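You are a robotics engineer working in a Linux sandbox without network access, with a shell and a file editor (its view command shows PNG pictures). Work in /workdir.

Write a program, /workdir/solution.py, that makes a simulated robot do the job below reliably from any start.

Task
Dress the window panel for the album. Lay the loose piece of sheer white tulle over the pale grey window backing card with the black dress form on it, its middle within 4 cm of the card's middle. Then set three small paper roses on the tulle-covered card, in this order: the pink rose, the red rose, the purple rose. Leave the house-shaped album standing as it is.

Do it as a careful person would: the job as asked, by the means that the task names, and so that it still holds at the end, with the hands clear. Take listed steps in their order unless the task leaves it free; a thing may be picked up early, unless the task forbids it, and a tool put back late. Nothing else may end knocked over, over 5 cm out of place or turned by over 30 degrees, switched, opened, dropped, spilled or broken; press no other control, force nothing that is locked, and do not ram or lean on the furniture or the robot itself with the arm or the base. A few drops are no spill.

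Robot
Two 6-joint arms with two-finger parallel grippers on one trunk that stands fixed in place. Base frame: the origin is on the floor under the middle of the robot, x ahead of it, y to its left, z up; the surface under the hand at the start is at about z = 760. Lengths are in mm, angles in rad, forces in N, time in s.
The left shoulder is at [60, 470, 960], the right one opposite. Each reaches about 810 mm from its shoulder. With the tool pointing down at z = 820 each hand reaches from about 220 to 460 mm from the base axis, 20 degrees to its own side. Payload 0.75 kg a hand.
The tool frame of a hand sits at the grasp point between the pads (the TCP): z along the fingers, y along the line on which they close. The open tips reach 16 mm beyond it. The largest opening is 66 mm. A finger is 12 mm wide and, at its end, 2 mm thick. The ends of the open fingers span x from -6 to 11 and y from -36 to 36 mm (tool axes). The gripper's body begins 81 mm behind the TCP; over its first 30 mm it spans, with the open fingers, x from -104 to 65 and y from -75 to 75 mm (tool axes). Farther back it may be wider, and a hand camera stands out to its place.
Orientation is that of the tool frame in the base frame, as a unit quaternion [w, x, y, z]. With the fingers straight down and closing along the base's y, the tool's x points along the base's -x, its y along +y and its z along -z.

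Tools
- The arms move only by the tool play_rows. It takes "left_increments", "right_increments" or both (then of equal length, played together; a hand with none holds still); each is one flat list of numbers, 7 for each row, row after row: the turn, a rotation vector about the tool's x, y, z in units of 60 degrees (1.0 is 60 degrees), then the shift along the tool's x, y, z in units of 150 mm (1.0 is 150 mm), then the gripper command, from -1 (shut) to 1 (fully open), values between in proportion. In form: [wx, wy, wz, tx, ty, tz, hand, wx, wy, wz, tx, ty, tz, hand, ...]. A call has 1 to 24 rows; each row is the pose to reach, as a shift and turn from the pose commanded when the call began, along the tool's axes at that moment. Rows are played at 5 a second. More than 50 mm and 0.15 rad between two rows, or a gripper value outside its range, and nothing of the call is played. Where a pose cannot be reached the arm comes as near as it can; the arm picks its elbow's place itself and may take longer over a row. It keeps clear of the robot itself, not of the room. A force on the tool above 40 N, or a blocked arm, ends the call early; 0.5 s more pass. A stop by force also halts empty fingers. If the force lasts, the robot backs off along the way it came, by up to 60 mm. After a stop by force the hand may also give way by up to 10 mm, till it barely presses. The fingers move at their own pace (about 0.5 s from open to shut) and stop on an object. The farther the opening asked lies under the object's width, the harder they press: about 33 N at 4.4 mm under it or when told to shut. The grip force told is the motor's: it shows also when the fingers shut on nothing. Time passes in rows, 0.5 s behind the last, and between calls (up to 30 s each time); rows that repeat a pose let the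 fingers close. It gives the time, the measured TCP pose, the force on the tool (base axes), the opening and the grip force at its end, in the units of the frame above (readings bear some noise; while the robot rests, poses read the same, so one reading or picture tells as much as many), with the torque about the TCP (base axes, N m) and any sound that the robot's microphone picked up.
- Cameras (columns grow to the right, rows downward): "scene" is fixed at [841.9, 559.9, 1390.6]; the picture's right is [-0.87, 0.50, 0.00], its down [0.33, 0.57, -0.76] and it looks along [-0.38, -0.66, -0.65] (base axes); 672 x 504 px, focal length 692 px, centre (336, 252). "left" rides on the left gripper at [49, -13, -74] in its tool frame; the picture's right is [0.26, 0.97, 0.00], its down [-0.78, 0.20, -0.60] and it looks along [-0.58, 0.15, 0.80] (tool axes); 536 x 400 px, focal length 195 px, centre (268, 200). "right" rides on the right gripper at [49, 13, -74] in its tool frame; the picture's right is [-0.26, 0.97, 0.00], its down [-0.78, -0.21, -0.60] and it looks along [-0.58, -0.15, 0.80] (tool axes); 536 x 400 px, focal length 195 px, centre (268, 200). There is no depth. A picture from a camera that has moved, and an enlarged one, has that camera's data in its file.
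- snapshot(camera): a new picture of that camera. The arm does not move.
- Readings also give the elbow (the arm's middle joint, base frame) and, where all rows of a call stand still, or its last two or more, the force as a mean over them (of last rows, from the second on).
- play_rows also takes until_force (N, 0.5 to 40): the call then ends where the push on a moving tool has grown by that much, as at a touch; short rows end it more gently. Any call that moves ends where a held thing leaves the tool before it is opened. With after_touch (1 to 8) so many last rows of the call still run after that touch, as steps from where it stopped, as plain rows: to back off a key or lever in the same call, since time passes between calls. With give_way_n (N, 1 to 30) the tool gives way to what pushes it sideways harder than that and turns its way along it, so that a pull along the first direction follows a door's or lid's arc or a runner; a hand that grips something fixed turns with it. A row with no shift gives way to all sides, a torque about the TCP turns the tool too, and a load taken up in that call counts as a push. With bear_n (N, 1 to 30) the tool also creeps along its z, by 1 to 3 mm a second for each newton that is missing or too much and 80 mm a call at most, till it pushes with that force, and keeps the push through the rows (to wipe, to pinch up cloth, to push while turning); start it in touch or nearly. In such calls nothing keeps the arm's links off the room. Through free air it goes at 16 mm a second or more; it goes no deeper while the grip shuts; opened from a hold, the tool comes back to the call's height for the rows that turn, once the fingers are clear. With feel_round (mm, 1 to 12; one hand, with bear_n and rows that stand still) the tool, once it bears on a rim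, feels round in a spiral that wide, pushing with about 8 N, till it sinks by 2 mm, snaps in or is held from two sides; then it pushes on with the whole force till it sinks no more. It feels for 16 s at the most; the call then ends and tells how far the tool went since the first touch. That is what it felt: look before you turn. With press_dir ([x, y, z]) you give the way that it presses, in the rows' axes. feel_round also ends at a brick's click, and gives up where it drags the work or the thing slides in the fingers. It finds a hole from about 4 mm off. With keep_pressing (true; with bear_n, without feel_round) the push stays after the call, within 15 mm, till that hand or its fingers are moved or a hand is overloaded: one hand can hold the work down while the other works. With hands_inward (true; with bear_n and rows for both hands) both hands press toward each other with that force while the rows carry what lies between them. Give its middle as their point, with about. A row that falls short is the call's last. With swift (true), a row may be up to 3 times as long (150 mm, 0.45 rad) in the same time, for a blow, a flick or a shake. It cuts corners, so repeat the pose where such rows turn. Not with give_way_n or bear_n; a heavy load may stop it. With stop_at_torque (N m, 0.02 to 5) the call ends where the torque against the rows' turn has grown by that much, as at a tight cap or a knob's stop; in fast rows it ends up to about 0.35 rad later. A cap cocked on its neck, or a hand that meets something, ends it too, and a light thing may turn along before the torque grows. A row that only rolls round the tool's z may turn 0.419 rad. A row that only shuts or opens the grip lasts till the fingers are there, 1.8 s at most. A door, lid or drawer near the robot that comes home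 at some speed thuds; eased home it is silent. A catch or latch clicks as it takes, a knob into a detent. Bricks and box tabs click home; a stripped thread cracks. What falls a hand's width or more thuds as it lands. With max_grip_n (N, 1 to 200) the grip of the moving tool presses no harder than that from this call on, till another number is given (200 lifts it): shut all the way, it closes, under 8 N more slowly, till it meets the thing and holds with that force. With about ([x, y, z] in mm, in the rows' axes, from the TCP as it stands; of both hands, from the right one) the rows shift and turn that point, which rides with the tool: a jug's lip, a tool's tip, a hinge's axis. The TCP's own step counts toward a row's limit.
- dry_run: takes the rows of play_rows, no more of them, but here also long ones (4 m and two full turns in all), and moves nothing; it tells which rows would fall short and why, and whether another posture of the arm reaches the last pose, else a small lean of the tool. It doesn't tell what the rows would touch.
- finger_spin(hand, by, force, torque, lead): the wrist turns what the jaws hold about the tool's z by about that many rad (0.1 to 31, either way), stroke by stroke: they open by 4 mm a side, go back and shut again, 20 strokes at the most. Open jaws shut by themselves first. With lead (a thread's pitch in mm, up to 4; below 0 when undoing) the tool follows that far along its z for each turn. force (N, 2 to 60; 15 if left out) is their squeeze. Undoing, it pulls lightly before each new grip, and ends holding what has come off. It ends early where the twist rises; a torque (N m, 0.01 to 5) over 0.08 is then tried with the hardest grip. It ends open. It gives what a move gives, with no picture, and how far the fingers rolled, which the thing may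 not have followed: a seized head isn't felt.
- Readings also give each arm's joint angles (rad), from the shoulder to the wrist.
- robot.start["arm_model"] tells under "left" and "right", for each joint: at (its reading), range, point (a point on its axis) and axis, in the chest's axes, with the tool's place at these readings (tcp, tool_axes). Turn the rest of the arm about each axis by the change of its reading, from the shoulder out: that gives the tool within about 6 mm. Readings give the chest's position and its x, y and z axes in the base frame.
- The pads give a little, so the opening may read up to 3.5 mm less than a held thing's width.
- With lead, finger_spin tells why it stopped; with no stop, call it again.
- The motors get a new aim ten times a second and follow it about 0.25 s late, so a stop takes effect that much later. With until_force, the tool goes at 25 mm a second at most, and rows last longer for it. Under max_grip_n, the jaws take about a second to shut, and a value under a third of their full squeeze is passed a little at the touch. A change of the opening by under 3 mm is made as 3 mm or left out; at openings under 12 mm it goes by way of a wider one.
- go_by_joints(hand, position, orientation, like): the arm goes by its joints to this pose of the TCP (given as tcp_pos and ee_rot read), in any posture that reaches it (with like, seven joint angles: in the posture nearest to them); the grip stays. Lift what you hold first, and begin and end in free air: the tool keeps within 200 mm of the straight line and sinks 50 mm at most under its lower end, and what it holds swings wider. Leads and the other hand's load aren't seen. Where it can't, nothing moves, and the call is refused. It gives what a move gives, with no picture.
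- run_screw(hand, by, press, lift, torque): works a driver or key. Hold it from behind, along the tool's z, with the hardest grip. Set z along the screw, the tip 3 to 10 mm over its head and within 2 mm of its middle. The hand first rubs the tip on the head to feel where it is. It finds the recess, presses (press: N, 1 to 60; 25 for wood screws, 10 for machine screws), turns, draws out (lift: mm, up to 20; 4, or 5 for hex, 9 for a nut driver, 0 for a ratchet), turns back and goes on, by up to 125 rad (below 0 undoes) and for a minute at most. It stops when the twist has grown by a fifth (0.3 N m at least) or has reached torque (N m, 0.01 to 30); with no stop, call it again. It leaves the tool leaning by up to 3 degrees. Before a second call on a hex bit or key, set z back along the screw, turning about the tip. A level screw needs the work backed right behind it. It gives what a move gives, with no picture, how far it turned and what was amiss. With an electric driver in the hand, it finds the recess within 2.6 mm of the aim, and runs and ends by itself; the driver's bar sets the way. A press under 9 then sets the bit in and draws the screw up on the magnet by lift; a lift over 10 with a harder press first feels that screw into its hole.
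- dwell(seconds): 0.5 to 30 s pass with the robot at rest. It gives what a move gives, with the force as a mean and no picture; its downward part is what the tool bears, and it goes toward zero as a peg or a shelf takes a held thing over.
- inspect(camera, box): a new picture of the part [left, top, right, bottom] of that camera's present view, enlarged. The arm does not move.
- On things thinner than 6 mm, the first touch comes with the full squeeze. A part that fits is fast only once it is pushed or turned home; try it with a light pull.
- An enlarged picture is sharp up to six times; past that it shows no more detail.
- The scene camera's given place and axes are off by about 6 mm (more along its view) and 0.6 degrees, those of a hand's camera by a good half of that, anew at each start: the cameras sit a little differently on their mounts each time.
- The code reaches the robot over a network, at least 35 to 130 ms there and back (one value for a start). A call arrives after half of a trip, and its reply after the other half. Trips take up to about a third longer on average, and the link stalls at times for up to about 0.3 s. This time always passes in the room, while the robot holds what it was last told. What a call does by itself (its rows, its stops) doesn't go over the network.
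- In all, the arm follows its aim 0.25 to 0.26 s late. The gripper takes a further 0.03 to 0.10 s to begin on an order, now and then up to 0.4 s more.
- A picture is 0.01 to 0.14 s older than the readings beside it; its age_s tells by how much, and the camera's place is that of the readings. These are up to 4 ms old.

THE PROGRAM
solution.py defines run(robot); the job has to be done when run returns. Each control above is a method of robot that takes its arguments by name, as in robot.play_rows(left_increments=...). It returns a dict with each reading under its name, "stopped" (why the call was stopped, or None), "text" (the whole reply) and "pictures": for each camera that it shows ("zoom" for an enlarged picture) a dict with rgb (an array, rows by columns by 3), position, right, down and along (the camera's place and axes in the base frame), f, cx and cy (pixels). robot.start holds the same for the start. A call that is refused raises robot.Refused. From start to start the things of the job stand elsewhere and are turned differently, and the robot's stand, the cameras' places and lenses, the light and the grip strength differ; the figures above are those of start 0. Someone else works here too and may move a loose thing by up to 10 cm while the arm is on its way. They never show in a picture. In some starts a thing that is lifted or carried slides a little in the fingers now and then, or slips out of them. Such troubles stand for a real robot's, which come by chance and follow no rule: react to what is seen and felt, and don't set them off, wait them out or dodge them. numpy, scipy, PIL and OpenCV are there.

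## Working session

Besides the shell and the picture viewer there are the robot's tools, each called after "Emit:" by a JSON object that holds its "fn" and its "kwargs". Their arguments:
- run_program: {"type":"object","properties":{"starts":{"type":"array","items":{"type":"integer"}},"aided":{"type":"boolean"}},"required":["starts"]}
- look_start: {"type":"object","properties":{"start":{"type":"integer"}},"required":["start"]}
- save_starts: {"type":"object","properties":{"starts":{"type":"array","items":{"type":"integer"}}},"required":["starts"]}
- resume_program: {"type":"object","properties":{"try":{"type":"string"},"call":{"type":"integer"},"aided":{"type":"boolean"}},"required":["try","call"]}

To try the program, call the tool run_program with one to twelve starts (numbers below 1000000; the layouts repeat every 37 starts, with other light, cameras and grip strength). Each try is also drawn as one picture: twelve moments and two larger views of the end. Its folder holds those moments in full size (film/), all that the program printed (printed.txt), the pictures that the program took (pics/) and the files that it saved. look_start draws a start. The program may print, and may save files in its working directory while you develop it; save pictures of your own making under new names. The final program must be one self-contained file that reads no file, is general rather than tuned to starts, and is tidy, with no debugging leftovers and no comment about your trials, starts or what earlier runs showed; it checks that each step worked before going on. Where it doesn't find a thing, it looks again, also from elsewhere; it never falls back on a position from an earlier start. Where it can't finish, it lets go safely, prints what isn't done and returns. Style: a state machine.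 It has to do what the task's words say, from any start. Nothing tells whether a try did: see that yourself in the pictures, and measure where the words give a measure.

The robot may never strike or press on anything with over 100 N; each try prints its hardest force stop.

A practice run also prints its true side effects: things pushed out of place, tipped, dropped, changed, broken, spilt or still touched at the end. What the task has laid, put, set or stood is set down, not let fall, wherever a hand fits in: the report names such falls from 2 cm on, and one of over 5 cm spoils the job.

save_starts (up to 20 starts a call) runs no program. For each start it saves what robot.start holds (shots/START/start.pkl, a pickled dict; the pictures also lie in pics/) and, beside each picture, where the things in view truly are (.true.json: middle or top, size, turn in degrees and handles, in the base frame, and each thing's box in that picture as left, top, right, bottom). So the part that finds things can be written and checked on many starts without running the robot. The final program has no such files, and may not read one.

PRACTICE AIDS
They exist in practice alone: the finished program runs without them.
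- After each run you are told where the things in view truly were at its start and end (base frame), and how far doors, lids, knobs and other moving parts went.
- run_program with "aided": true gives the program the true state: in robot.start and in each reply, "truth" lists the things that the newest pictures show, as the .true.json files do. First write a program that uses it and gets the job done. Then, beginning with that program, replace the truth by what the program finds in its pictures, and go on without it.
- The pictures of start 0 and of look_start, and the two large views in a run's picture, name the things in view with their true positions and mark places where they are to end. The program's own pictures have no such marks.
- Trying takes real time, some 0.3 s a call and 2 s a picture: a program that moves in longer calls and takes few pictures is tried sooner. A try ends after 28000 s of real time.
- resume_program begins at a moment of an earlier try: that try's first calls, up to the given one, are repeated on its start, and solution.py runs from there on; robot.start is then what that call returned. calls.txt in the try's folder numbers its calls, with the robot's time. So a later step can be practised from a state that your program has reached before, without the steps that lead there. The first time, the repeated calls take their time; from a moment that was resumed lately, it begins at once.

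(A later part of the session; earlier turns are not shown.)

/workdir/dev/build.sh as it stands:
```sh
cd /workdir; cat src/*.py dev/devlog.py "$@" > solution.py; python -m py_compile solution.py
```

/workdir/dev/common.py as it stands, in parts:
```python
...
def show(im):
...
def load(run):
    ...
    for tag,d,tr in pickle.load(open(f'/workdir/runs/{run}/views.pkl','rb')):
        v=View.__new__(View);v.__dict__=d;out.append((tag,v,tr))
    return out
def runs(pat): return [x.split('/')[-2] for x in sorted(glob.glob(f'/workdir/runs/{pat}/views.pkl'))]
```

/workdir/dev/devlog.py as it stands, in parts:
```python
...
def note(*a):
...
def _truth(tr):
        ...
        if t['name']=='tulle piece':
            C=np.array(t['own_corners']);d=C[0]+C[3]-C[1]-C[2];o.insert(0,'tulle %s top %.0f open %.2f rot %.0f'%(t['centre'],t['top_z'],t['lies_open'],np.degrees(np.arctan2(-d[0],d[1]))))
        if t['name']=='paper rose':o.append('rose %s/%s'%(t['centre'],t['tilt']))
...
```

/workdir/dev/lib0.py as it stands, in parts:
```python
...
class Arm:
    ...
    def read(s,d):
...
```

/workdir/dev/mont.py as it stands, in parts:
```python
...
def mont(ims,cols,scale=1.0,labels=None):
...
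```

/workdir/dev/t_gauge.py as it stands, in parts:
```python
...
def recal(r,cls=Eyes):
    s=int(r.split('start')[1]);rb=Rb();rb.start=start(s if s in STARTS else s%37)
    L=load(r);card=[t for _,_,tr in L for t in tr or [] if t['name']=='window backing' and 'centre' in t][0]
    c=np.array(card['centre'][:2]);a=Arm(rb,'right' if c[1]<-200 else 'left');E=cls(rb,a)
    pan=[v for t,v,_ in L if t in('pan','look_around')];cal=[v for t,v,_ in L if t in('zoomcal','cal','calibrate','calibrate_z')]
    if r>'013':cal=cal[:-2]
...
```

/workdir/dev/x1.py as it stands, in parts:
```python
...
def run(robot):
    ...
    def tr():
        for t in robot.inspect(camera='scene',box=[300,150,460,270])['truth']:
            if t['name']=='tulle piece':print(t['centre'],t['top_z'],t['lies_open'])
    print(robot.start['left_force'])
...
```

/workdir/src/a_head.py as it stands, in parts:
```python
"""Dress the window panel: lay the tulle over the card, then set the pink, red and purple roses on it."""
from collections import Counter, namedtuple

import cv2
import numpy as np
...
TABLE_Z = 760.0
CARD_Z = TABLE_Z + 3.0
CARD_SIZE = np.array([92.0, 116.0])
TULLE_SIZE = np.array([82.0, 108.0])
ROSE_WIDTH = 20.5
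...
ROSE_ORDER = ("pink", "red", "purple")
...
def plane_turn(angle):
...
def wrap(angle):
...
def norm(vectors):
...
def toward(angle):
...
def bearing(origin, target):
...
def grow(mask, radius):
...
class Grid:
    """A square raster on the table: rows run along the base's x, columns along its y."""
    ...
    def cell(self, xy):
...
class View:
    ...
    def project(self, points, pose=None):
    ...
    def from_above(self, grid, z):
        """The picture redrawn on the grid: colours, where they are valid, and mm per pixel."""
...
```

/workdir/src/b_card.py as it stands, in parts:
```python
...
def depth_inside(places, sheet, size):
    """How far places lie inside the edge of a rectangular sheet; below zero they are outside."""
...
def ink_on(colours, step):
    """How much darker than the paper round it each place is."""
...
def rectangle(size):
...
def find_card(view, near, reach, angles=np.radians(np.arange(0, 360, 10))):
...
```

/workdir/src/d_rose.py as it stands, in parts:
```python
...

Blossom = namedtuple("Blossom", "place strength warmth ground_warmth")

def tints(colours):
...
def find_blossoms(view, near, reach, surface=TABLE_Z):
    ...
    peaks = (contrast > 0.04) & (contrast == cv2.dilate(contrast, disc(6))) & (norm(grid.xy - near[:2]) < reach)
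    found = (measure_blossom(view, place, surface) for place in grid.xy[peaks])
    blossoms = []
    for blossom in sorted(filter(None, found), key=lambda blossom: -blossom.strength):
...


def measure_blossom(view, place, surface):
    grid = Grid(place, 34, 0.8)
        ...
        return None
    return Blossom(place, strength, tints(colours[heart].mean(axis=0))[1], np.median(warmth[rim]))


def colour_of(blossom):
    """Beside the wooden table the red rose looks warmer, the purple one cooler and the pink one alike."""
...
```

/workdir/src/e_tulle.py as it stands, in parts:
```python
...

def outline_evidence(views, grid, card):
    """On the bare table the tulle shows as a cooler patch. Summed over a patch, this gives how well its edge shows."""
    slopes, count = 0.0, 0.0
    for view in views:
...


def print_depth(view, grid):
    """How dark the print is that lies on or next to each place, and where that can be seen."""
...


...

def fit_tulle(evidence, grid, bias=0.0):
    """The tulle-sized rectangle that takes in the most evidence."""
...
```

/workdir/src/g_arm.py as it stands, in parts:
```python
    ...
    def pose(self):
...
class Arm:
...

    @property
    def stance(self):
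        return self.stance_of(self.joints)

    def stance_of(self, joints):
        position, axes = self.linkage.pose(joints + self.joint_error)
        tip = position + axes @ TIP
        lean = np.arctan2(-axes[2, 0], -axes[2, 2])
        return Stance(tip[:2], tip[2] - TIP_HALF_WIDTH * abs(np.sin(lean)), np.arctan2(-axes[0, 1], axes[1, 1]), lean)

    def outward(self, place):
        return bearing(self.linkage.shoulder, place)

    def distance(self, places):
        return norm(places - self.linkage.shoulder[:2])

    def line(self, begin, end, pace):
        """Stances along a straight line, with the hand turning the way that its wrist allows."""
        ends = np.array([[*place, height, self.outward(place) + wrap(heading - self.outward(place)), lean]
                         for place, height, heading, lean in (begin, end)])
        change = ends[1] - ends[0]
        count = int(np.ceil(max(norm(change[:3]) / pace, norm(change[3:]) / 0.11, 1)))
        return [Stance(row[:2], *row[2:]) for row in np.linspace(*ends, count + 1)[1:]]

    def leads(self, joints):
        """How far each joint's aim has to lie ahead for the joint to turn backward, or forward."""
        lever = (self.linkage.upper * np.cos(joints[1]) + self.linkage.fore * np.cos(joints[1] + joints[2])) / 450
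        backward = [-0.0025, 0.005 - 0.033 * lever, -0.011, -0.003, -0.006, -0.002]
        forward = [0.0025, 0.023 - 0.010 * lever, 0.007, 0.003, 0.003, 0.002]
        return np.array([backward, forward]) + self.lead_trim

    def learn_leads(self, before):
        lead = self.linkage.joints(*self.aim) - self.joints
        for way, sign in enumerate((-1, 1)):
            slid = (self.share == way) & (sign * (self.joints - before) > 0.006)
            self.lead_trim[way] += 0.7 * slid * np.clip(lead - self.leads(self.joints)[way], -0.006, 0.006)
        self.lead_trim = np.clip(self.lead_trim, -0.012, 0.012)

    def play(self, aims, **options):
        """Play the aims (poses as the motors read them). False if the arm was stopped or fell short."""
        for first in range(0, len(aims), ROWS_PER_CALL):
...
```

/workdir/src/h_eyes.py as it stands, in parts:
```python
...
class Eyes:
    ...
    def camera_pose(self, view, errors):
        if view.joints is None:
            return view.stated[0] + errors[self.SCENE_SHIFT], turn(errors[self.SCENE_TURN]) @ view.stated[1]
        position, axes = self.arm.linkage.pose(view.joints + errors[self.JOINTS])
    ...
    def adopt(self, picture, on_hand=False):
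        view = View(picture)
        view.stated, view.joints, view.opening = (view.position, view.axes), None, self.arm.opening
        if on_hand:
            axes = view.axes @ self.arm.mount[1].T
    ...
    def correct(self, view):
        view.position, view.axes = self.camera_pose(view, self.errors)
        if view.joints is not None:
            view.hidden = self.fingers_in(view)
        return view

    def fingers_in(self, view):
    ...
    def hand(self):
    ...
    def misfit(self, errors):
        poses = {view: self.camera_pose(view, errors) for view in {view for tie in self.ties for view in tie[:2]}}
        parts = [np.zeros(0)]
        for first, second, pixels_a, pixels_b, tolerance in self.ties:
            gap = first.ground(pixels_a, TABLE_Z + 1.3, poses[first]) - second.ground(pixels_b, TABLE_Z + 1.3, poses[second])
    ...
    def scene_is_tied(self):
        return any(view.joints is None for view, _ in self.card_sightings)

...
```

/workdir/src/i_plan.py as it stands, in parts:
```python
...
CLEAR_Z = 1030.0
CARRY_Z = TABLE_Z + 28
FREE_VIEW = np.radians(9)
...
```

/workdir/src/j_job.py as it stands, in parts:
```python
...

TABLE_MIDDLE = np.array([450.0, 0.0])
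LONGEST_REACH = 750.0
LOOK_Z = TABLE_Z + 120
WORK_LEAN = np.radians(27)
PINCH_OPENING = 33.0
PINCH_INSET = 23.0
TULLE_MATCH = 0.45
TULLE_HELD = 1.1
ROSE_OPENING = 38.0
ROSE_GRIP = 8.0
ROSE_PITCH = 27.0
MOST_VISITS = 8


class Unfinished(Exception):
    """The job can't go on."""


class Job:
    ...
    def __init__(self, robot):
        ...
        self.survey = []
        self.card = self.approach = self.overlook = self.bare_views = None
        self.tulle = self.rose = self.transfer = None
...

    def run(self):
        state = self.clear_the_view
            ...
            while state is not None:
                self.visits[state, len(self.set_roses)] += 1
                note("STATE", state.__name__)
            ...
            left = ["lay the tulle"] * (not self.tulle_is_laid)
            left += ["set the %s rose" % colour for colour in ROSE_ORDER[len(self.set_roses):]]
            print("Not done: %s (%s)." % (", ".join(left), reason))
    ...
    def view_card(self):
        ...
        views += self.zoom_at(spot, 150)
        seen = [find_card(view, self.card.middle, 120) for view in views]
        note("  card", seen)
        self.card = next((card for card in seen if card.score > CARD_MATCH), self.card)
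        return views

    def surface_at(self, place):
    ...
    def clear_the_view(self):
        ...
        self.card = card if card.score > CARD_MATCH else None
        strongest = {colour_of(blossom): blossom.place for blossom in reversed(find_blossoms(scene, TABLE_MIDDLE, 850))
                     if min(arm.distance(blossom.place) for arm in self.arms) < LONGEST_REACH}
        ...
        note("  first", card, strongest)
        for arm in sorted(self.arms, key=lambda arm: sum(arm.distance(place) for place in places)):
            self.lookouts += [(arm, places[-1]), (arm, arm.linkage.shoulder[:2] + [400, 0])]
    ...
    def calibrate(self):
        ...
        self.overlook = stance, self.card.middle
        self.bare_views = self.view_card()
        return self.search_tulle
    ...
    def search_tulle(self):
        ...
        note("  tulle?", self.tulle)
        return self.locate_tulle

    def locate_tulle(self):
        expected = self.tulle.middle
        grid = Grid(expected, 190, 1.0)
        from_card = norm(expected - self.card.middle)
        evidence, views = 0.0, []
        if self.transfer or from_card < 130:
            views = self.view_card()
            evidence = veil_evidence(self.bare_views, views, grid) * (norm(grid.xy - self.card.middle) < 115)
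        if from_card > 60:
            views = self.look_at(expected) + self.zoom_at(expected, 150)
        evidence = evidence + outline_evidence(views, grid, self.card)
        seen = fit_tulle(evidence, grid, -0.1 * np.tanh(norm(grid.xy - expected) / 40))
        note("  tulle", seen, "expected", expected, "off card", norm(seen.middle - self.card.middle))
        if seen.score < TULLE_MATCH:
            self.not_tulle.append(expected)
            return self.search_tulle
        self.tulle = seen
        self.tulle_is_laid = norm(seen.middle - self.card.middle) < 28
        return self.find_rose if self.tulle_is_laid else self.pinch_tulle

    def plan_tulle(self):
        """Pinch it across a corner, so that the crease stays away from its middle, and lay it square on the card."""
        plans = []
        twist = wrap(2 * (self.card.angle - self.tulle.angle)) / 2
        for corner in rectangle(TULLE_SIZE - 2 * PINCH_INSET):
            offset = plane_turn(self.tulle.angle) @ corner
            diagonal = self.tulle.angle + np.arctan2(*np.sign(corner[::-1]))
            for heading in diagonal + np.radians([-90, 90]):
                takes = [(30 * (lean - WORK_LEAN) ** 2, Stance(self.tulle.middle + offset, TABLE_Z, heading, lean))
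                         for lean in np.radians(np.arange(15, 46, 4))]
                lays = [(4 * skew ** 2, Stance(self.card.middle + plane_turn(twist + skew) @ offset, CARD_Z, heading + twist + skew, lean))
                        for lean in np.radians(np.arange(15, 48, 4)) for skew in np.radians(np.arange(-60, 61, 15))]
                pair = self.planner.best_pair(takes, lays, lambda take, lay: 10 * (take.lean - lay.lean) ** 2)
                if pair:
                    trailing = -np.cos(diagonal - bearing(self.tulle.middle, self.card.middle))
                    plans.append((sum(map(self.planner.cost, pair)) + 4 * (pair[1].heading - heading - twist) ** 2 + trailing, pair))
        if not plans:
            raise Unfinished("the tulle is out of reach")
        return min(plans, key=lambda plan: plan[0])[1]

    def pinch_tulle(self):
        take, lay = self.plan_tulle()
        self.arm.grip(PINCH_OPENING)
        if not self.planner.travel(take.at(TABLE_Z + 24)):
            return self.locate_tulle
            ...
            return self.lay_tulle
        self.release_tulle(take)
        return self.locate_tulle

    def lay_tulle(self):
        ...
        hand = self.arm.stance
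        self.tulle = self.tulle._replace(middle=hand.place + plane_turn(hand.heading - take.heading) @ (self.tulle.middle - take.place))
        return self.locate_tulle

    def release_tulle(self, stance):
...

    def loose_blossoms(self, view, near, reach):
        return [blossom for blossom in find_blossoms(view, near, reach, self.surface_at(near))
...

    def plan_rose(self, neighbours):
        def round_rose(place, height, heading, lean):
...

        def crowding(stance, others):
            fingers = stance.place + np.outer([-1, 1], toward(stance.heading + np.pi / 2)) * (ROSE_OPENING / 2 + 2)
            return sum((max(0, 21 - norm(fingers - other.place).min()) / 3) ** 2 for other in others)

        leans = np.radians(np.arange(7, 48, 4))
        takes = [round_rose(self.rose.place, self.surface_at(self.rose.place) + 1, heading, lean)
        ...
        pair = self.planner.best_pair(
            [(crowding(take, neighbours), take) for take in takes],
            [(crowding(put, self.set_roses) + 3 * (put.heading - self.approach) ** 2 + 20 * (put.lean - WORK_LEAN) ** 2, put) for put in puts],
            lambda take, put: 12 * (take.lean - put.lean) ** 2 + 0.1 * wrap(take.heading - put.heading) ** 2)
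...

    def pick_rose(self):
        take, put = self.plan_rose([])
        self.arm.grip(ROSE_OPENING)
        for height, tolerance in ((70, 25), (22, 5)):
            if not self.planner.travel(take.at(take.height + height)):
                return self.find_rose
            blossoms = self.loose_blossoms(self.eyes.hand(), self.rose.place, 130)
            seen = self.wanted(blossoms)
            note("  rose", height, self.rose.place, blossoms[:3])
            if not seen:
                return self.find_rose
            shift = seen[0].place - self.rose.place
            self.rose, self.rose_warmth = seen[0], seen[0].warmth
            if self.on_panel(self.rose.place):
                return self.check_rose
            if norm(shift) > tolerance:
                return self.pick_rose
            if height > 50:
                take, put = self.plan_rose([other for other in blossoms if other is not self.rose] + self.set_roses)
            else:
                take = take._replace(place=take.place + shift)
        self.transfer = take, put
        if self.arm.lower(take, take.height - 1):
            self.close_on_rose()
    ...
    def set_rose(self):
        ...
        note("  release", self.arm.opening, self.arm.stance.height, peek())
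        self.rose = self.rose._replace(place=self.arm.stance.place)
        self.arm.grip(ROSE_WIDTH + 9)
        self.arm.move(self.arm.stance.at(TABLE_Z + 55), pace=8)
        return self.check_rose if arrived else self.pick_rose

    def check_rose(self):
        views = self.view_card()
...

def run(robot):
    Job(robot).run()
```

View /workdir/dev/m1.png

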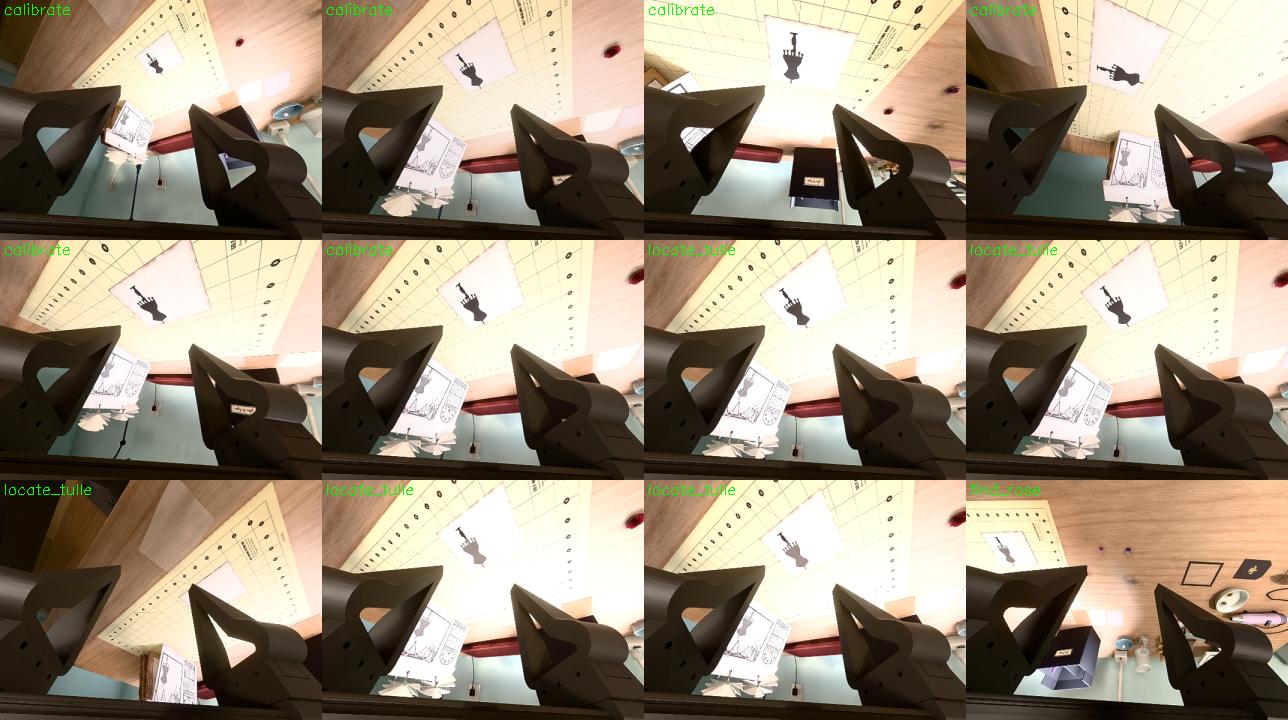

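```bash
cd /workdir && cat > /tmp/ed.py <<'EOF'
import re
def sub(f,a,b,n=1):
    f='/workdir/'+(f if '/' in f else 'src/'+f);s=open(f).read();assert a in s,(f,a);assert n==0 or s.count(a)==n,(f,a,s.count(a));open(f,'w').write(s.replace(a,b))
def cut(f,a,b,new):
    f='/workdir/'+(f if '/' in f else 'src/'+f);s=open(f).read();i=s.index(a);j=s.index(b,i+1);open(f,'w').write(s[:i]+new+s[j:])
EOF
cp /tmp/ed.py dev/ed.py; cat > /tmp/e1.py <<'EOF'
import sys;sys.path.insert(0,'/workdir/dev')
from ed import *
cut('e_tulle.py','def print_depth','def fit_tulle','''def change_evidence(before, after, grid):
    """On the mat and the card the tulle shows only as a slight change from when they were bare. Above zero where it does."""
    on_card = depth_inside(grid.xy, after.card, CARD_SIZE) > -3
    comparable = on_card | (depth_inside(grid.xy, before.card, CARD_SIZE) < -3)
    source = copy(grid)
    carried = before.card.middle + (grid.xy - after.card.middle) @ plane_turn(after.card.angle - before.card.angle)
    source.xy = np.where(on_card[..., None], carried, grid.xy)
    votes, count = 0.0, 0.0
    for bare_view, view in zip(before.views, after.views):
        bare, bare_valid, _ = bare_view.from_above(source, CARD_Z)
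        now, valid, _ = view.from_above(grid, CARD_Z)
        bare, now = cv2.medianBlur(bare, 5), cv2.medianBlur(now, 5)
        valid = ~grow(~(valid & bare_valid), 2) & comparable
        plain = valid[..., None] & (np.minimum(bare, now) > 60) & (np.maximum(bare, now) < WHITE_OUT)
        gain = np.median(now[plain] / bare[plain]) if plain.any() else 1.0
        top = WHITE_OUT * min(gain, 1.0)
        change = np.abs(cv2.medianBlur(np.float32(np.minimum(now, top) - np.minimum(gain * bare, top)), 5)).max(axis=2)
        form = on_card & (ink_on(bare, grid.step) > 0.4)
        telling = valid & (gain * bare[..., 2] < top - 6)
        votes = votes + telling * np.where(form, 4 * np.clip(change / 4 - 3, -1, 1), np.clip(change / 1.5 - 2.5, -1, 1))
        count = count + telling
    return votes / np.maximum(count, 1) * grid.step ** 2 / (0.5 * TULLE_SIZE.prod())


''')
sub('e_tulle.py','def outline_evidence','''WHITE_OUT = 238.0

Glance = namedtuple("Glance", "views card")


def outline_evidence''')
sub('a_head.py','from collections import Counter, namedtuple\n','from collections import Counter, namedtuple\nfrom copy import copy\n')
# eyes
sub('h_eyes.py','''        if view.joints is None:
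            return view.stated''','''        if not view.on_hand:
            return view.stated''')
sub('h_eyes.py','''        view.stated, view.joints, view.opening = (view.position, view.axes), None, self.arm.opening
''','''        view.stated, view.on_hand = (view.position, view.axes), on_hand
        view.joints, view.opening = self.arm.joints, self.arm.opening
''')
sub('h_eyes.py','''        if view.joints is not None:
            view.hidden = self.fingers_in(view)
        return view
''','''        view.hidden = self.fingers_in(view) if view.on_hand else self.hand_in(view)
        return view

    def hand_in(self, view):
        position, axes = self.arm.linkage.pose(view.joints + self.errors[self.JOINTS])
        pixels = np.clip(view.project(position + hand_skin(view.opening + 10) @ axes.T), -1e4, 1e4)
        return grow(cv2.fillConvexPoly(np.zeros(view.rgb.shape[:2], np.uint8), cv2.convexHull(np.int32(pixels)), 1), 8)
''')
sub('h_eyes.py','any(view.joints is None for view, _ in self.card_sightings)','not all(view.on_hand for view, _ in self.card_sightings)')
sub('h_eyes.py','''        parts = [np.zeros(0)]
''','''        read, corrected = (self.arm.linkage.pose(self.arm.joints + error)[0] for error in (0, errors[self.JOINTS]))
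        parts = [np.tile(corrected - read, 4) / 10]
''')
sub('dev/common.py','v.__dict__=d;','v.__dict__=d;d.setdefault("on_hand",d["joints"] is not None);')
# roses
sub('d_rose.py','''    found = (measure_blossom(view, place, surface) for place in grid.xy[peaks])
''','''    wood_warmth = np.percentile(tints(np.float32(view.rgb[::4, ::4]))[1], 80)
    found = (measure_blossom(view, place, surface, wood_warmth) for place in grid.xy[peaks])
''')
sub('d_rose.py','def measure_blossom(view, place, surface):','def measure_blossom(view, place, surface, wood_warmth):')
sub('d_rose.py','np.median(warmth[rim]))','np.median(warmth[rim]), wood_warmth)')
sub('d_rose.py','warmth ground_warmth")','warmth ground_warmth wood")')
EOF
python /tmp/e1.py; cat > dev/t_veil.py <<'EOF'
from common import *
ims=[];lab=[]
for r in runs(sys.argv[1]):
    L=load(r);cal=[(t,v) for t,v,_ in L if t.startswith('calibrate')]
    if not cal:continue
    bare=[v for t,v in cal[-2:]] if cal[-1][0].endswith('_z') else [cal[-1][1]]
    tc=[t for _,_,tr in L for t in tr or [] if t['name']=='window backing' and 'centre' in t][0]['centre'][:2]
    card=find_card(bare[0],np.array(tc),60);off=card.middle-tc
    for i,(tag,v,tr) in enumerate(L):
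        T=[t for t in tr or [] if t['name']=='tulle piece']
        if tag=='locate_tulle' and T and norm(np.array(T[0]['centre'][:2])-tc)<60:break
    else:continue
    now=[x[1] for x in L[i:i+len(bare)]];g=Grid(card.middle,115,1.5);c2=find_card(now[0],card.middle,60)
    C=np.int32(g.cell(np.array(T[0]['own_corners'])[:,:2]+off))[:,::-1];true=T[0]['centre'][:2]+off
    res=[]
    for b,n in [(bare,now)]+[([b],[n]) for b,n in zip(bare,now)][:1]:
        e=change_evidence(Glance(b,card),Glance(n,c2),g);f=fit_tulle(e,g,-0.1*np.tanh(norm(g.xy-card.middle)/40));res.append(((f.middle-true).round().tolist(),round(f.score,2)))
        im=np.uint8(np.clip(np.dstack([128+e*.5*TULLE_SIZE.prod()/g.step**2*70]*3),0,255))
        for c in C:cv2.circle(im,tuple(c.tolist()),2,(255,0,0),-1)
        cv2.polylines(im,[np.int32(g.cell(f.middle+rectangle(TULLE_SIZE)@plane_turn(f.angle).T))[:,::-1]],True,(0,200,0))
        ims.append(show(im));lab.append(r[9:])
    print(r,'true off',true-card.middle,'err',res)
cv2.imwrite('dev/m1.png',mont(ims,6,1.3,lab))
EOF
python dev/t_veil.py '013*'
cat > dev/t_wood.py <<'EOF'
from common import *
for r in runs(sys.argv[1]):
    out={}
    for tag,v,tr in load(r):
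        if not v.on_hand or tag[:4] not in('find','pick','chec','rose'):continue
        for t in tr or []:
            if t['name']=='paper rose' and t['centre'][2]<770:
                for b in find_blossoms(v,np.array(t['centre'][:2]),30)[:1]:
                    out.setdefault(tuple(np.int32(np.round(b.place/15)*15).tolist()),[]).append(b[1:])
    for k,x in out.items():
        x=np.array(x)
        if len(x)>1:print(r,k,len(x),'str',x[:,0].mean().round(2),'warm',np.percentile(x[:,1],[0,100]),'local',np.percentile(x[:,2],[0,100]),'wood',np.percentile(x[:,3],[0,100]))
EOF
python dev/t_wood.py '013*'
```

```text
013_start14 true off [20. -3.] err [([-6.0, 0.0], 2.2), ([-8.0, -2.0], 1.48)]
013_start18 true off [19.  8.] err [([-6.0, -4.0], 0.84), ([-6.0, -4.0], 0.84)]
013_start5 true off [11.  4.] err [([-4.0, -6.0], 2.0), ([-4.0, -2.0], 1.86)]
013_start14 (540, -75) 3 str 0.3 warm [0.21 0.24] local [0.32 0.32] wood [0.32 0.33]
013_start14 (735, -255) 3 str 0.51 warm [0.77 0.98] local [0.26 0.29] wood [0.3  0.33]
013_start14 (585, -120) 5 str 0.4 warm [-0.2  -0.12] local [0.29 0.31] wood [0.32 0.33]
013_start14 (450, -345) 3 str 0.21 warm [0.24 0.26] local [0.05 0.06] wood [0.28 0.31]
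013_start14 (435, -330) 3 str 0.2 warm [0.23 0.24] local [0.01 0.05] wood [0.31 0.31]
013_start14 (420, -315) 3 str 0.79 warm [1.05 1.06] local [-0.01 -0.  ] wood [0.31 0.31]
013_start18 (495, 285) 4 str 0.25 warm [0.49 0.66] local [0.43 0.55] wood [0.59 0.72]
013_start18 (495, 360) 5 str 0.34 warm [0.14 0.19] local [0.53 0.56] wood [0.59 0.64]
013_start18 (570, 225) 7 str 0.55 warm [1.14 1.25] local [0.29 0.36] wood [0.59 0.74]
013_start18 (495, 375) 6 str 0.4 warm [0.13 0.22] local [0.54 0.63] wood [0.64 0.79]
013_start18 (510, 0) 2 str 0.15 warm [0.3  0.36] local [0.02 0.04] wood [0.6  0.64]
013_start18 (495, 15) 6 str 0.42 warm [0.77 1.18] local [0.02 0.09] wood [0.59 0.65]
013_start5 (435, 255) 31 str 0.33 warm [0.44 0.85] local [0.48 0.75] wood [0.51 0.86]
013_start5 (510, 135) 30 str 0.55 warm [1.17 1.51] local [0.37 0.4 ] wood [0.51 0.86]
013_start5 (255, 210) 7 str 0.56 warm [-0.02  0.  ] local [0.56 0.57] wood [0.65 0.69]
```

View /workdir/dev/m1.png

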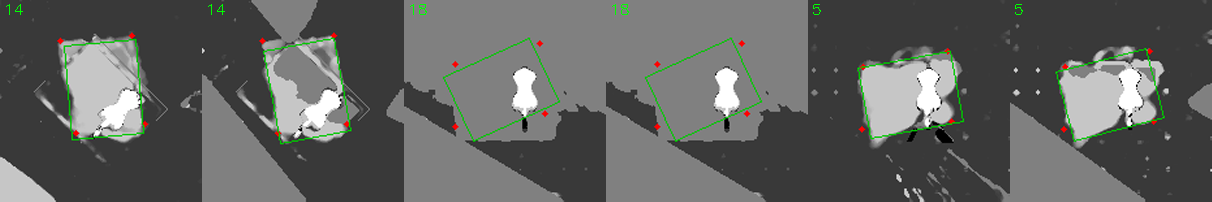

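```bash
cd /workdir && cat > /tmp/e2.py <<'EOF'
import sys;sys.path.insert(0,'/workdir/dev')
from ed import *
sub('d_rose.py','''    wood_warmth = np.percentile(tints(np.float32(view.rgb[::4, ::4]))[1], 80)
''','')
sub('d_rose.py','surface, wood_warmth)','surface)',2)
sub('d_rose.py','np.median(warmth[rim]), wood_warmth)','np.median(warmth[rim]), view.position)')
sub('d_rose.py','ground_warmth wood")','ground_warmth seen_from")')
s=open('/workdir/src/d_rose.py').read();i=s.index('def colour_of')
open('/workdir/src/d_rose.py','w').write(s[:i]+'''def confirms(blossom, other):
    """Only what lies on the table shows on the same spot of it when seen from two different places."""
    baseline = norm(blossom.seen_from - other.seen_from)
    return baseline > 50 and norm(blossom.place - other.place) < 6 + 0.03 * baseline


def colours_by_rank(blossoms):
    """Of the three roses the purple one looks coolest and the red one warmest. Empty unless three clearly differ."""
    trio = sorted(sorted(blossoms, key=lambda blossom: -blossom.strength)[:3], key=lambda blossom: blossom.warmth)
    if len(trio) < 3 or (np.diff([blossom.warmth for blossom in trio]) < [0.18, 0.3]).any():
        return {}
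    return dict(zip(("purple", "pink", "red"), trio))


def colours_by_table(blossoms):
    """Less sure: beside the wood the red rose looks warmer, the purple one cooler and the pink one alike."""
    def colour(blossom):
        difference = blossom.warmth - blossom.ground_warmth
        return "red" if difference > 0.33 else "pink" if difference > -0.65 * blossom.strength else "purple"

    return {colour(blossom): blossom for blossom in sorted(blossoms, key=lambda blossom: blossom.strength)}
''')
sub('i_plan.py','CARRY_Z = TABLE_Z + 28','CARRY_Z = TABLE_Z + 31')
J='j_job.py'
cut(J,'TABLE_MIDDLE =','class Unfinished','''TABLE_MIDDLE = np.array([450.0, 0.0])
LONGEST_REACH = 750.0
ROSE_RANGE = 520.0
LOOK_Z = TABLE_Z + 150
WORK_LEAN = np.radians(27)
PINCH_OPENING = 34.0
PINCH_MARGIN = 8.0
TULLE_MATCH = 0.45
TULLE_HELD = 1.1
TULLE_TOLERANCE = 28.0
ROSE_OPENING = 38.0
ROSE_GRIP = 8.0
ROSE_PITCH = 28.0
MOST_VISITS = 8


''')
cut(J,'        self.card = self.approach','    def run(self)','''        self.card = self.approach = self.overlook = self.bare = None
        self.tulle = self.transfer = self.crease = None
        self.not_tulle = []
        self.empty_pinches = 0
        self.tulle_is_laid = False
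        self.roses = {}
        self.roses_set = 0
        self.visits = Counter()

''')
sub(J,'len(self.set_roses)]','self.roses_set]',0)
sub(J,'ROSE_ORDER[len(self.set_roses):]','ROSE_ORDER[self.roses_set:]')
sub(J,'''        seen = [find_card(view, self.card.middle, 120) for view in views]''','''        seen = [find_card(view, self.card.middle, 120, self.card.angle + np.radians(np.arange(-60, 61, 10))) for view in views]''')
sub(J,'''self.card)
        return views
''','''self.card)
        return Glance(views, self.card)
''')
cut(J,'        strongest = {','        for arm in sorted(self.arms','''        roses = colours_by_table([blossom for blossom in find_blossoms(scene, TABLE_MIDDLE, 620)
                                  if min(arm.distance(blossom.place) for arm in self.arms) < LONGEST_REACH])
        places = [rose.place for rose in roses.values()] + [self.card.middle if self.card else TABLE_MIDDLE]
        note("  first", card, places)
''')
sub(J,'self.bare_views = self.view_card()','self.bare = self.view_card()')
cut(J,'    def locate_tulle','    def pinch_tulle','''    def locate_tulle(self):
        expected = self.tulle.middle
        grid = Grid(expected, 190, 1.5)
        from_card = norm(expected - self.card.middle)
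        evidence = 0.0
        if from_card < 135:
            evidence += change_evidence(self.bare, self.view_card(), grid) * (norm(grid.xy - self.bare.card.middle) < 115)
        if from_card > 70:
            evidence += outline_evidence(self.look_at(expected) + self.zoom_at(expected, 150), grid, self.card)
        seen = fit_tulle(evidence, grid, -0.1 * np.tanh(norm(grid.xy - expected) / 40))
        note("  tulle", seen, "expected", expected, "off card", norm(seen.middle - self.card.middle))
        if seen.score < TULLE_MATCH:
            self.not_tulle.append(expected)
            return self.search_tulle
        self.tulle = seen
        self.tulle_is_laid = norm(seen.middle - self.card.middle) < TULLE_TOLERANCE
        return self.sort_roses if self.tulle_is_laid else self.pinch_tulle

    def plan_tulle(self, opening):
        """Pinch it by a long edge, so that the crease stays away from its middle, and lay it square on the card."""
        plans = []
        twist = wrap(2 * (self.card.angle - self.tulle.angle)) / 2
        for side in self.tulle.angle + np.radians([0, 180]):
            offset = (TULLE_SIZE[0] / 2 - PINCH_MARGIN - opening / 2) * toward(side)
            for heading in side + np.radians([-90, 90]):
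                takes = [(30 * (lean - WORK_LEAN) ** 2, Stance(self.tulle.middle + offset, TABLE_Z, heading, lean))
                         for lean in np.radians(np.arange(7, 46, 4))]
                lays = [(4 * skew ** 2, Stance(self.card.middle + plane_turn(twist + skew) @ offset, CARD_Z, heading + twist + skew, lean))
                        for lean in np.radians(np.arange(7, 48, 4)) for skew in np.radians(np.arange(-90, 91, 10))]
                pair = self.planner.best_pair(takes, lays, lambda take, lay: 10 * (take.lean - lay.lean) ** 2)
                if pair:
                    trailing = -2 * np.cos(side - bearing(self.tulle.middle, self.card.middle))
                    plans.append((sum(map(self.planner.cost, pair)) + 4 * (pair[1].heading - heading - twist) ** 2 + trailing, pair))
        if not plans:
            raise Unfinished("the tulle is out of reach")
        return min(plans, key=lambda plan: plan[0])[1]

''')
sub(J,'''        take, lay = self.plan_tulle()
        self.arm.grip(PINCH_OPENING)
''','''        opening = PINCH_OPENING + 4 * min(self.empty_pinches, 4)
        take, lay = self.plan_tulle(opening)
        self.arm.grip(opening)
''')
sub(J,'''        self.release_tulle(take)
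''','''        self.empty_pinches += 1
        self.release_tulle(take)
''')
sub(J,'''(self.tulle.middle - take.place))
''','''(self.tulle.middle - take.place))
        self.crease = bearing(self.tulle.middle, hand.place)
''')
cut(J,'    def loose_blossoms','    def plan_rose','''    @property
    def colour(self):
        return ROSE_ORDER[self.roses_set]

    @property
    def rose(self):
        return self.roses[self.colour]

    @property
    def set_roses(self):
        return [self.roses[colour] for colour in ROSE_ORDER[:self.roses_set]]

    def note_rose(self, colour, place):
        self.roses[colour] = self.roses[colour]._replace(place=place)

    def recognise(self, colour, blossoms, leeway):
        """The blossom that is this rose: the one on its known place, else the nearest one of its shade, else None."""
        rose = self.roses[colour]
        blossoms = sorted(blossoms, key=lambda blossom: norm(blossom.place - rose.place))
        if blossoms and norm(blossoms[0].place - rose.place) < leeway:
            return blossoms[0]
        others = [other for other in self.roses.values() if other is not rose]
        for blossom in blossoms:
            unlike = abs(blossom.warmth - rose.warmth)
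            if unlike < 0.6 and all(norm(blossom.place - other.place) > 12 and unlike < abs(blossom.warmth - other.warmth) + 0.1
                                    for other in others):
                return blossom
        return None

    def scan_for_roses(self, *spots):
        """Look over the table, at these spots first. After each picture, yield the blossoms that lie on the table."""
        earlier = find_blossoms(self.eyes.scene(), self.card.middle, ROSE_RANGE)
        hints = [*spots, *(blossom.place for blossom in earlier[:3])]
        raster = self.card.middle + np.array([(x, y) for x in (-180, 20, 220) for y in (-400, -200, 0, 200, 400)])
        raster = sorted(raster, key=lambda spot: norm(spot - hints[0]) if hints else self.arm.distance(spot))
        for spot in [spot for spot in hints + raster if self.arm.distance(spot) < LONGEST_REACH]:
            for swing in (0.0, 0.6):
                views = self.look_at(spot, CLEAR_Z, self.arm.outward(spot) + swing, swing / 2)
                seen = [blossom for view in views for blossom in find_blossoms(view, spot, 260)]
                sure = [any(confirms(blossom, other) for other in earlier) for blossom in seen]
                note("  rose?", spot, [b[:4] for b in seen[:4]], sure)
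                yield list(compress(seen, sure))
                earlier += seen
                if all(sure):
                    break
                spot = seen[sure.index(False)].place

    def sort_roses(self):
        found = []
        for blossoms in self.scan_for_roses():
            found = blossoms + [old for old in found if all(norm(old.place - new.place) > 14 for new in blossoms)]
            self.roses = colours_by_rank(found)
            if self.roses:
                return self.pick_rose
        self.roses = colours_by_table(found)
        return self.pick_rose

    def find_rose(self):
        for blossoms in self.scan_for_roses(self.rose.place):
            seen = self.recognise(self.colour, blossoms, 12)
            if seen:
                self.note_rose(self.colour, seen.place)
                return self.pick_rose
        raise Unfinished("the %s rose is lost" % self.colour)

    def rose_spot(self):
        """The roses stand in a row beside the crease, where card and tulle overlap. It is filled from its far end."""
        across = toward(self.tulle.angle if self.crease is None else self.crease)
        along = plane_turn(np.pi / 2) @ across
        along *= 1 if along @ toward(self.approach) > 0 else -1
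        middle = (self.card.middle + self.tulle.middle) / 2
        spots = [middle + aside * across + step * ROSE_PITCH * along for aside in (-12, 6, -26) for step in (1, 0, -1)]
        return max(spots, key=lambda spot: min([ROSE_WIDTH + 2] + [norm(spot - rose.place) for rose in self.set_roses]))

''')
sub(J,'ROSE_ORDER[self.roses_set])\n        return pair','self.colour)\n        return pair')
cut(J,'    def pick_rose','        self.transfer = take, put\n        if self.arm.lower','''    def pick_rose(self):
        if self.colour not in self.roses:
            raise Unfinished("the %s rose wasn't found" % self.colour)
        take, put = self.plan_rose()
        self.arm.grip(ROSE_OPENING)
        for height, tolerance in ((70, 20), (22, 5)):
            if not self.planner.travel(take.at(take.height + height)):
                return self.find_rose
            expected = self.rose.place
            seen = self.recognise(self.colour, find_blossoms(self.eyes.hand(), expected, 130, self.surface_at(expected)), 12)
            note("  rose", height, expected, seen and seen[:4])
            if not seen:
                return self.find_rose
            self.note_rose(self.colour, seen.place)
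            if self.on_panel(seen.place):
                return self.check_roses
            if norm(seen.place - expected) > tolerance:
                return self.pick_rose
            take = take._replace(place=take.place + seen.place - expected)
''')
sub(J,'def plan_rose(self, neighbours):','def plan_rose(self):')
sub(J,'''        def crowding(stance, others):''','''        def crowding(stance):''')
sub(J,'''** 2 for other in others)

        leans''','''** 2
                       for other in self.roses.values() if other is not self.rose)

        leans''')
sub(J,'crowding(take, neighbours)','crowding(take)');sub(J,'crowding(put, self.set_roses)','crowding(put)')
sub(J,'''        self.rose = self.rose._replace(place=self.arm.stance.place)
''','''        self.note_rose(self.colour, self.arm.stance.place)
''')
sub(J,'return self.check_rose if arrived','return self.check_roses if arrived')
cut(J,'    def check_rose(','def run(robot)','''    def check_roses(self):
        """The newest rose and those before it have to be seen on the tulle-covered card."""
        sightings = [find_blossoms(view, self.card.middle, 130, CARD_Z + 1) for view in self.view_card().views]
        for self.roses_set in range(self.roses_set + 1):
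            seen = next(filter(None, (self.recognise(self.colour, blossoms, 13) for blossoms in sightings)), None)
            note("  check", self.rose.place, seen and seen[:4])
            if not seen:
                return self.find_rose
            self.note_rose(self.colour, seen.place)
            if not self.on_panel(seen.place):
                return self.pick_rose
        self.roses_set += 1
        return self.pick_rose if self.roses_set < len(ROSE_ORDER) else self.check_tulle

    def check_tulle(self):
        grid = Grid(self.card.middle, 115, 1.5)
        seen = fit_tulle(change_evidence(self.bare, self.view_card(), grid), grid, -0.1 * np.tanh(norm(grid.xy - self.tulle.middle) / 40))
        note("  tulle", seen, "off card", norm(seen.middle - self.card.middle))
        self.tulle_is_laid = seen.score > TULLE_MATCH and norm(seen.middle - self.card.middle) < 40
        if not self.tulle_is_laid:
            raise Unfinished("the tulle has shifted under the roses")
        return None


''')
sub('a_head.py','from copy import copy\n','from copy import copy\nfrom itertools import compress\n')
sub('e_tulle.py','slopes, count = 0.0, 0.0','slopes, count = np.zeros(grid.xy.shape), np.zeros(grid.xy.shape[:2])')
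EOF
python /tmp/e2.py && sh dev/build.sh && python dev/summ.py | cut -c1-170 | head -40
```

```text
0 alb[611, -225, 866]-86 card[467, 22, 762][118, 94, 2]-90 mat[527, -68, 761]-90 r[415, 207, 764][21, 20, 8]slr r[457, 311, 764][21, 20, 8]slr r[546, 249, 764][21, 20, 8]
1 alb[626, -254, 866]63 card[467, -28, 762][118, 94, 2]-90 mat[527, -118, 761]-90 r[395, 247, 764][21, 20, 8]slr r[411, 131, 764][21, 20, 8]slr r[576, 232, 764][21, 20, 8
2 alb[606, 344, 866]34 card[315, 416, 762][118, 94, 2]-45 mat[421, 395, 761]-45 r[81, 730, 764][21, 20, 8]slr tul[203, 298, 763] top766 slr cam [ 261. 1078. 1647.] 692.4 
3 alb[632, -172, 866]58 card[467, 22, 762][118, 94, 2]-90 mat[527, -68, 761]-90 r[406, 295, 764][21, 20, 8]slr r[472, 304, 764][21, 20, 8]slr r[607, 309, 764][21, 20, 8]s
4 alb[630, -195, 866]53 card[467, 22, 762][118, 94, 2]-90 mat[527, -68, 761]-90 r[296, 250, 764][21, 20, 8]slr r[388, 286, 764][21, 20, 8]slr r[573, 373, 764][21, 20, 8]s
5 alb[567, -279, 866]-63 card[467, -28, 762][118, 94, 2]-90 mat[527, -118, 761]-90 r[254, 207, 764][21, 20, 8]slr r[438, 252, 764][21, 20, 8]slr r[513, 131, 764][21, 20, 
6 alb[606, -212, 866]180 card[467, -78, 762][118, 94, 2]-90 mat[527, -168, 761]-90 r[407, 132, 764][21, 20, 8]slr r[409, 279, 764][21, 20, 8]slr r[625, 90, 764][21, 20, 8
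7 alb[378, -567, 866]-8 card[416, -315, 762][118, 94, 2]-135 mat[395, -421, 761]-135 r[404, -127, 764][21, 20, 8]slr r[580, -75, 764][21, 20, 8]slr r[736, -213, 764][21, 
8 alb[552, -241, 866]-44 mat[527, -68, 761]-90 r[311, 179, 764][21, 20, 8]slr r[383, 349, 764][21, 20, 8]slr r[635, 291, 764][21, 20, 8]slr tul[304, 17, 763] top766 slr c
9 alb[557, -236, 866]-148 card[467, 22, 762][118, 94, 2]-90 mat[527, -68, 761]-90 r[287, 333, 764][21, 20, 8]slr r[387, 241, 764][21, 20, 8]slr r[568, 312, 764][21, 20, 8
10 alb[553, -286, 866]-138 card[467, -28, 762][118, 94, 2]-90 mat[527, -118, 761]-90 r[411, 258, 764][21, 20, 8]slr r[466, 258, 764][21, 20, 8]slr r[660, 227, 764][21, 20
11 alb[561, -200, 866]-124 mat[527, -68, 761]-90 r[322, 127, 764][21, 20, 8]slr r[408, 325, 764][21, 20, 8]slr r[650, 285, 764][21, 20, 8]slr tul[304, 17, 763] top766 slr
12 alb[624, -32, 866]22 card[467, 72, 762][118, 94, 2]-90 mat[527, -18, 761]-90 r[357, 374, 764][21, 20, 8]slr r[405, 282, 764][21, 20, 8]slr r[523, 289, 764][21, 20, 8]s
13 alb[626, -208, 866]49 card[467, 22, 762][118, 94, 2]-90 mat[527, -68, 761]-90 r[326, 228, 764][21, 20, 8]slr r[339, 111, 764][21, 20, 8]slr r[633, 219, 764][21, 20, 8]
14 alb[298, -552, 866]59 card[416, -315, 762][118, 94, 2]-135 mat[395, -421, 761]-135 r[552, -78, 764][21, 20, 8]slr r[600, -120, 764][21, 20, 8]slr r[740, -252, 764][21,
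15 alb[529, -200, 866]20 card[467, 22, 762][118, 94, 2]-90 mat[527, -68, 761]-90 r[343, 167, 764][21, 20, 8]slr r[388, 292, 764][21, 20, 8]slr r[514, 346, 764][21, 20, 8]
16 alb[607, -309, 866]161 card[467, -28, 762][118, 94, 2]-90 mat[527, -118, 761]-90 r[363, 275, 764][21, 20, 8]slr r[478, 306, 764][21, 20, 8]slr r[589, 214, 764][21, 20,
17 alb[624, -279, 866]-60 card[467, -28, 762][118, 94, 2]-90 mat[527, -118, 761]-90 r[381, 166, 764][21, 20, 8]slr r[443, 296, 764][21, 20, 8]slr r[643, 186, 764][21, 20,
18 alb[621, -271, 866]-173 card[467, 22, 762][118, 94, 2]-90 mat[527, -68, 761]-90 r[472, 281, 764][21, 20, 8]slr r[475, 362, 764][21, 20, 8]slr r[548, 220, 764][21, 20, 
19 alb[659, -123, 866]-100 card[467, 22, 762][118, 94, 2]-90 mat[527, -68, 761]-90 r[342, 284, 764][21, 20, 8]slr r[356, 199, 764][21, 20, 8]slr r[594, 240, 764][21, 20, 
20 alb[624, -146, 866]48 card[467, 72, 762][118, 94, 2]-90 mat[527, -18, 761]-90 r[255, 252, 764][21, 20, 8]slr r[416, 406, 764][21, 20, 8]slr r[587, 381, 764][21, 20, 8]
21 alb[645, -120, 865]94 card[467, 22, 762][118, 94, 2]-90 mat[527, -68, 761]-90 r[340, 215, 764][21, 20, 8]slr r[397, 228, 764][21, 20, 8]slr r[568, 324, 764][21, 20, 8]
22 alb[512, -246, 866]-160 r[272, 211, 764][21, 20, 8]slr r[445, 264, 764][21, 20, 8]slr r[611, 216, 764][21, 20, 8]slr tul[304, 17, 763] top766 slr cam [1025.   78. 1458
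23 alb[517, -255, 865]13 card[467, 22, 762][118, 94, 2]-90 mat[527, -68, 761]-90 r[310, 268, 764][21, 20, 8]slr r[395, 334, 764][21, 20, 8]slr r[540, 374, 764][21, 20, 8]
24 alb[531, -235, 866]-62 card[467, 22, 762][118, 94, 2]-90 mat[527, -68, 761]-90 r[254, 206, 764][21, 20, 8]slr r[480, 340, 764][21, 20, 8]slr r[611, 241, 764][21, 20, 8
25 alb[604, -233, 866]-121 card[467, 22, 762][118, 94, 2]-90 r[377, 290, 764][21, 20, 8]slr r[382, 200, 764][21, 20, 8]slr r[612, 216, 764][21, 20, 8]slr tul[304, 17, 763
26 alb[542, -119, 866]168 card[467, 72, 762][118, 94, 2]-90 mat[527, -18, 761]-90 r[387, 299, 764][21, 20, 8]slr r[460, 407, 764][21, 20, 8]slr r[633, 340, 764][21, 20, 8
27 alb[618, -126, 866]-163 card[467, 22, 762][118, 94, 2]-90 mat[527, -68, 761]-90 r[417, 217, 764][21, 20, 8]slr r[439, 274, 764][21, 20, 8]slr r[611, 319, 764][21, 20, 
28 alb[527, -234, 866]122 card[467, 22, 762][118, 94, 2]-90 r[360, 183, 764][21, 20, 8]slr r[376, 327, 764][21, 20, 8]slr r[522, 205, 764][21, 20, 8]slr tul[304, 17, 763]
29 alb[625, -136, 866]143 card[467, 22, 762][118, 94, 2]-90 mat[527, -68, 761]-90 r[404, 221, 764][21, 20, 8]slr r[445, 265, 764][21, 20, 8]slr r[641, 332, 764][21, 20, 8
30 alb[623, -119, 866]-11 mat[527, -68, 761]-90 r[348, 326, 764][21, 20, 8]slr r[455, 282, 764][21, 20, 8]slr r[643, 268, 764][21, 20, 8]slr tul[304, 17, 763] top766 slr 
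31 alb[570, -192, 866]-140 card[467, 72, 762][118, 94, 2]-90 mat[527, -18, 761]-90 r[389, 254, 764][21, 20, 8]slr r[412, 385, 764][21, 20, 8]slr r[536, 266, 764][21, 20, 
32 alb[527, 423, 866]-146 card[315, 416, 762][118, 94, 2]-45 mat[421, 395, 761]-45 r[203, 698, 764][21, 20, 8]slr r[210, 540, 764][21, 20, 8]slr tul[203, 298, 763] top766
33 alb[604, -203, 866]-161 card[467, 72, 762][118, 94, 2]-90 mat[527, -18, 761]-90 r[287, 324, 764][21, 20, 8]slr r[329, 296, 764][21, 20, 8]slr r[515, 338, 764][21, 20, 
34 alb[629, -189, 866]90 card[467, 22, 762][118, 94, 2]-90 mat[527, -68, 761]-90 r[328, 372, 764][21, 20, 8]slr r[395, 291, 764][21, 20, 8]slr r[541, 187, 764][21, 20, 8]
35 alb[616, -231, 866]-66 card[467, -28, 762][118, 94, 2]-90 mat[527, -118, 761]-90 r[279, 270, 764][21, 20, 8]slr r[339, 159, 764][21, 20, 8]slr r[550, 343, 764][21, 20,
36 alb[544, -230, 866]-5 card[467, -28, 762][118, 94, 2]-90 mat[527, -118, 761]-90 r[450, 201, 764][21, 20, 8]slr r[451, 323, 764][21, 20, 8]slr r[517, 300, 764][21, 20, 
37 alb[611, -225, 866]-86 card[467, 22, 762][118, 94, 2]-90 mat[527, -68, 761]-90 r[415, 207, 764][21, 20, 8]slr r[457, 311, 764][21, 20, 8]slr r[546, 249, 764][21, 20, 8
39 alb[606, 344, 866]34 card[315, 416, 762][118, 94, 2]-45 mat[421, 395, 761]-45 r[81, 730, 764][21, 20, 8]slr tul[203, 298, 763] top766 slr cam [ 284.  942. 1782.] 692.4
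76 alb[606, 344, 866]34 card[315, 416, 762][118, 94, 2]-45 mat[421, 395, 761]-45 r[81, 730, 764][21, 20, 8]slr tul[203, 298, 763] top766 slr cam [ 249. 1039. 1690.] 692.4
```

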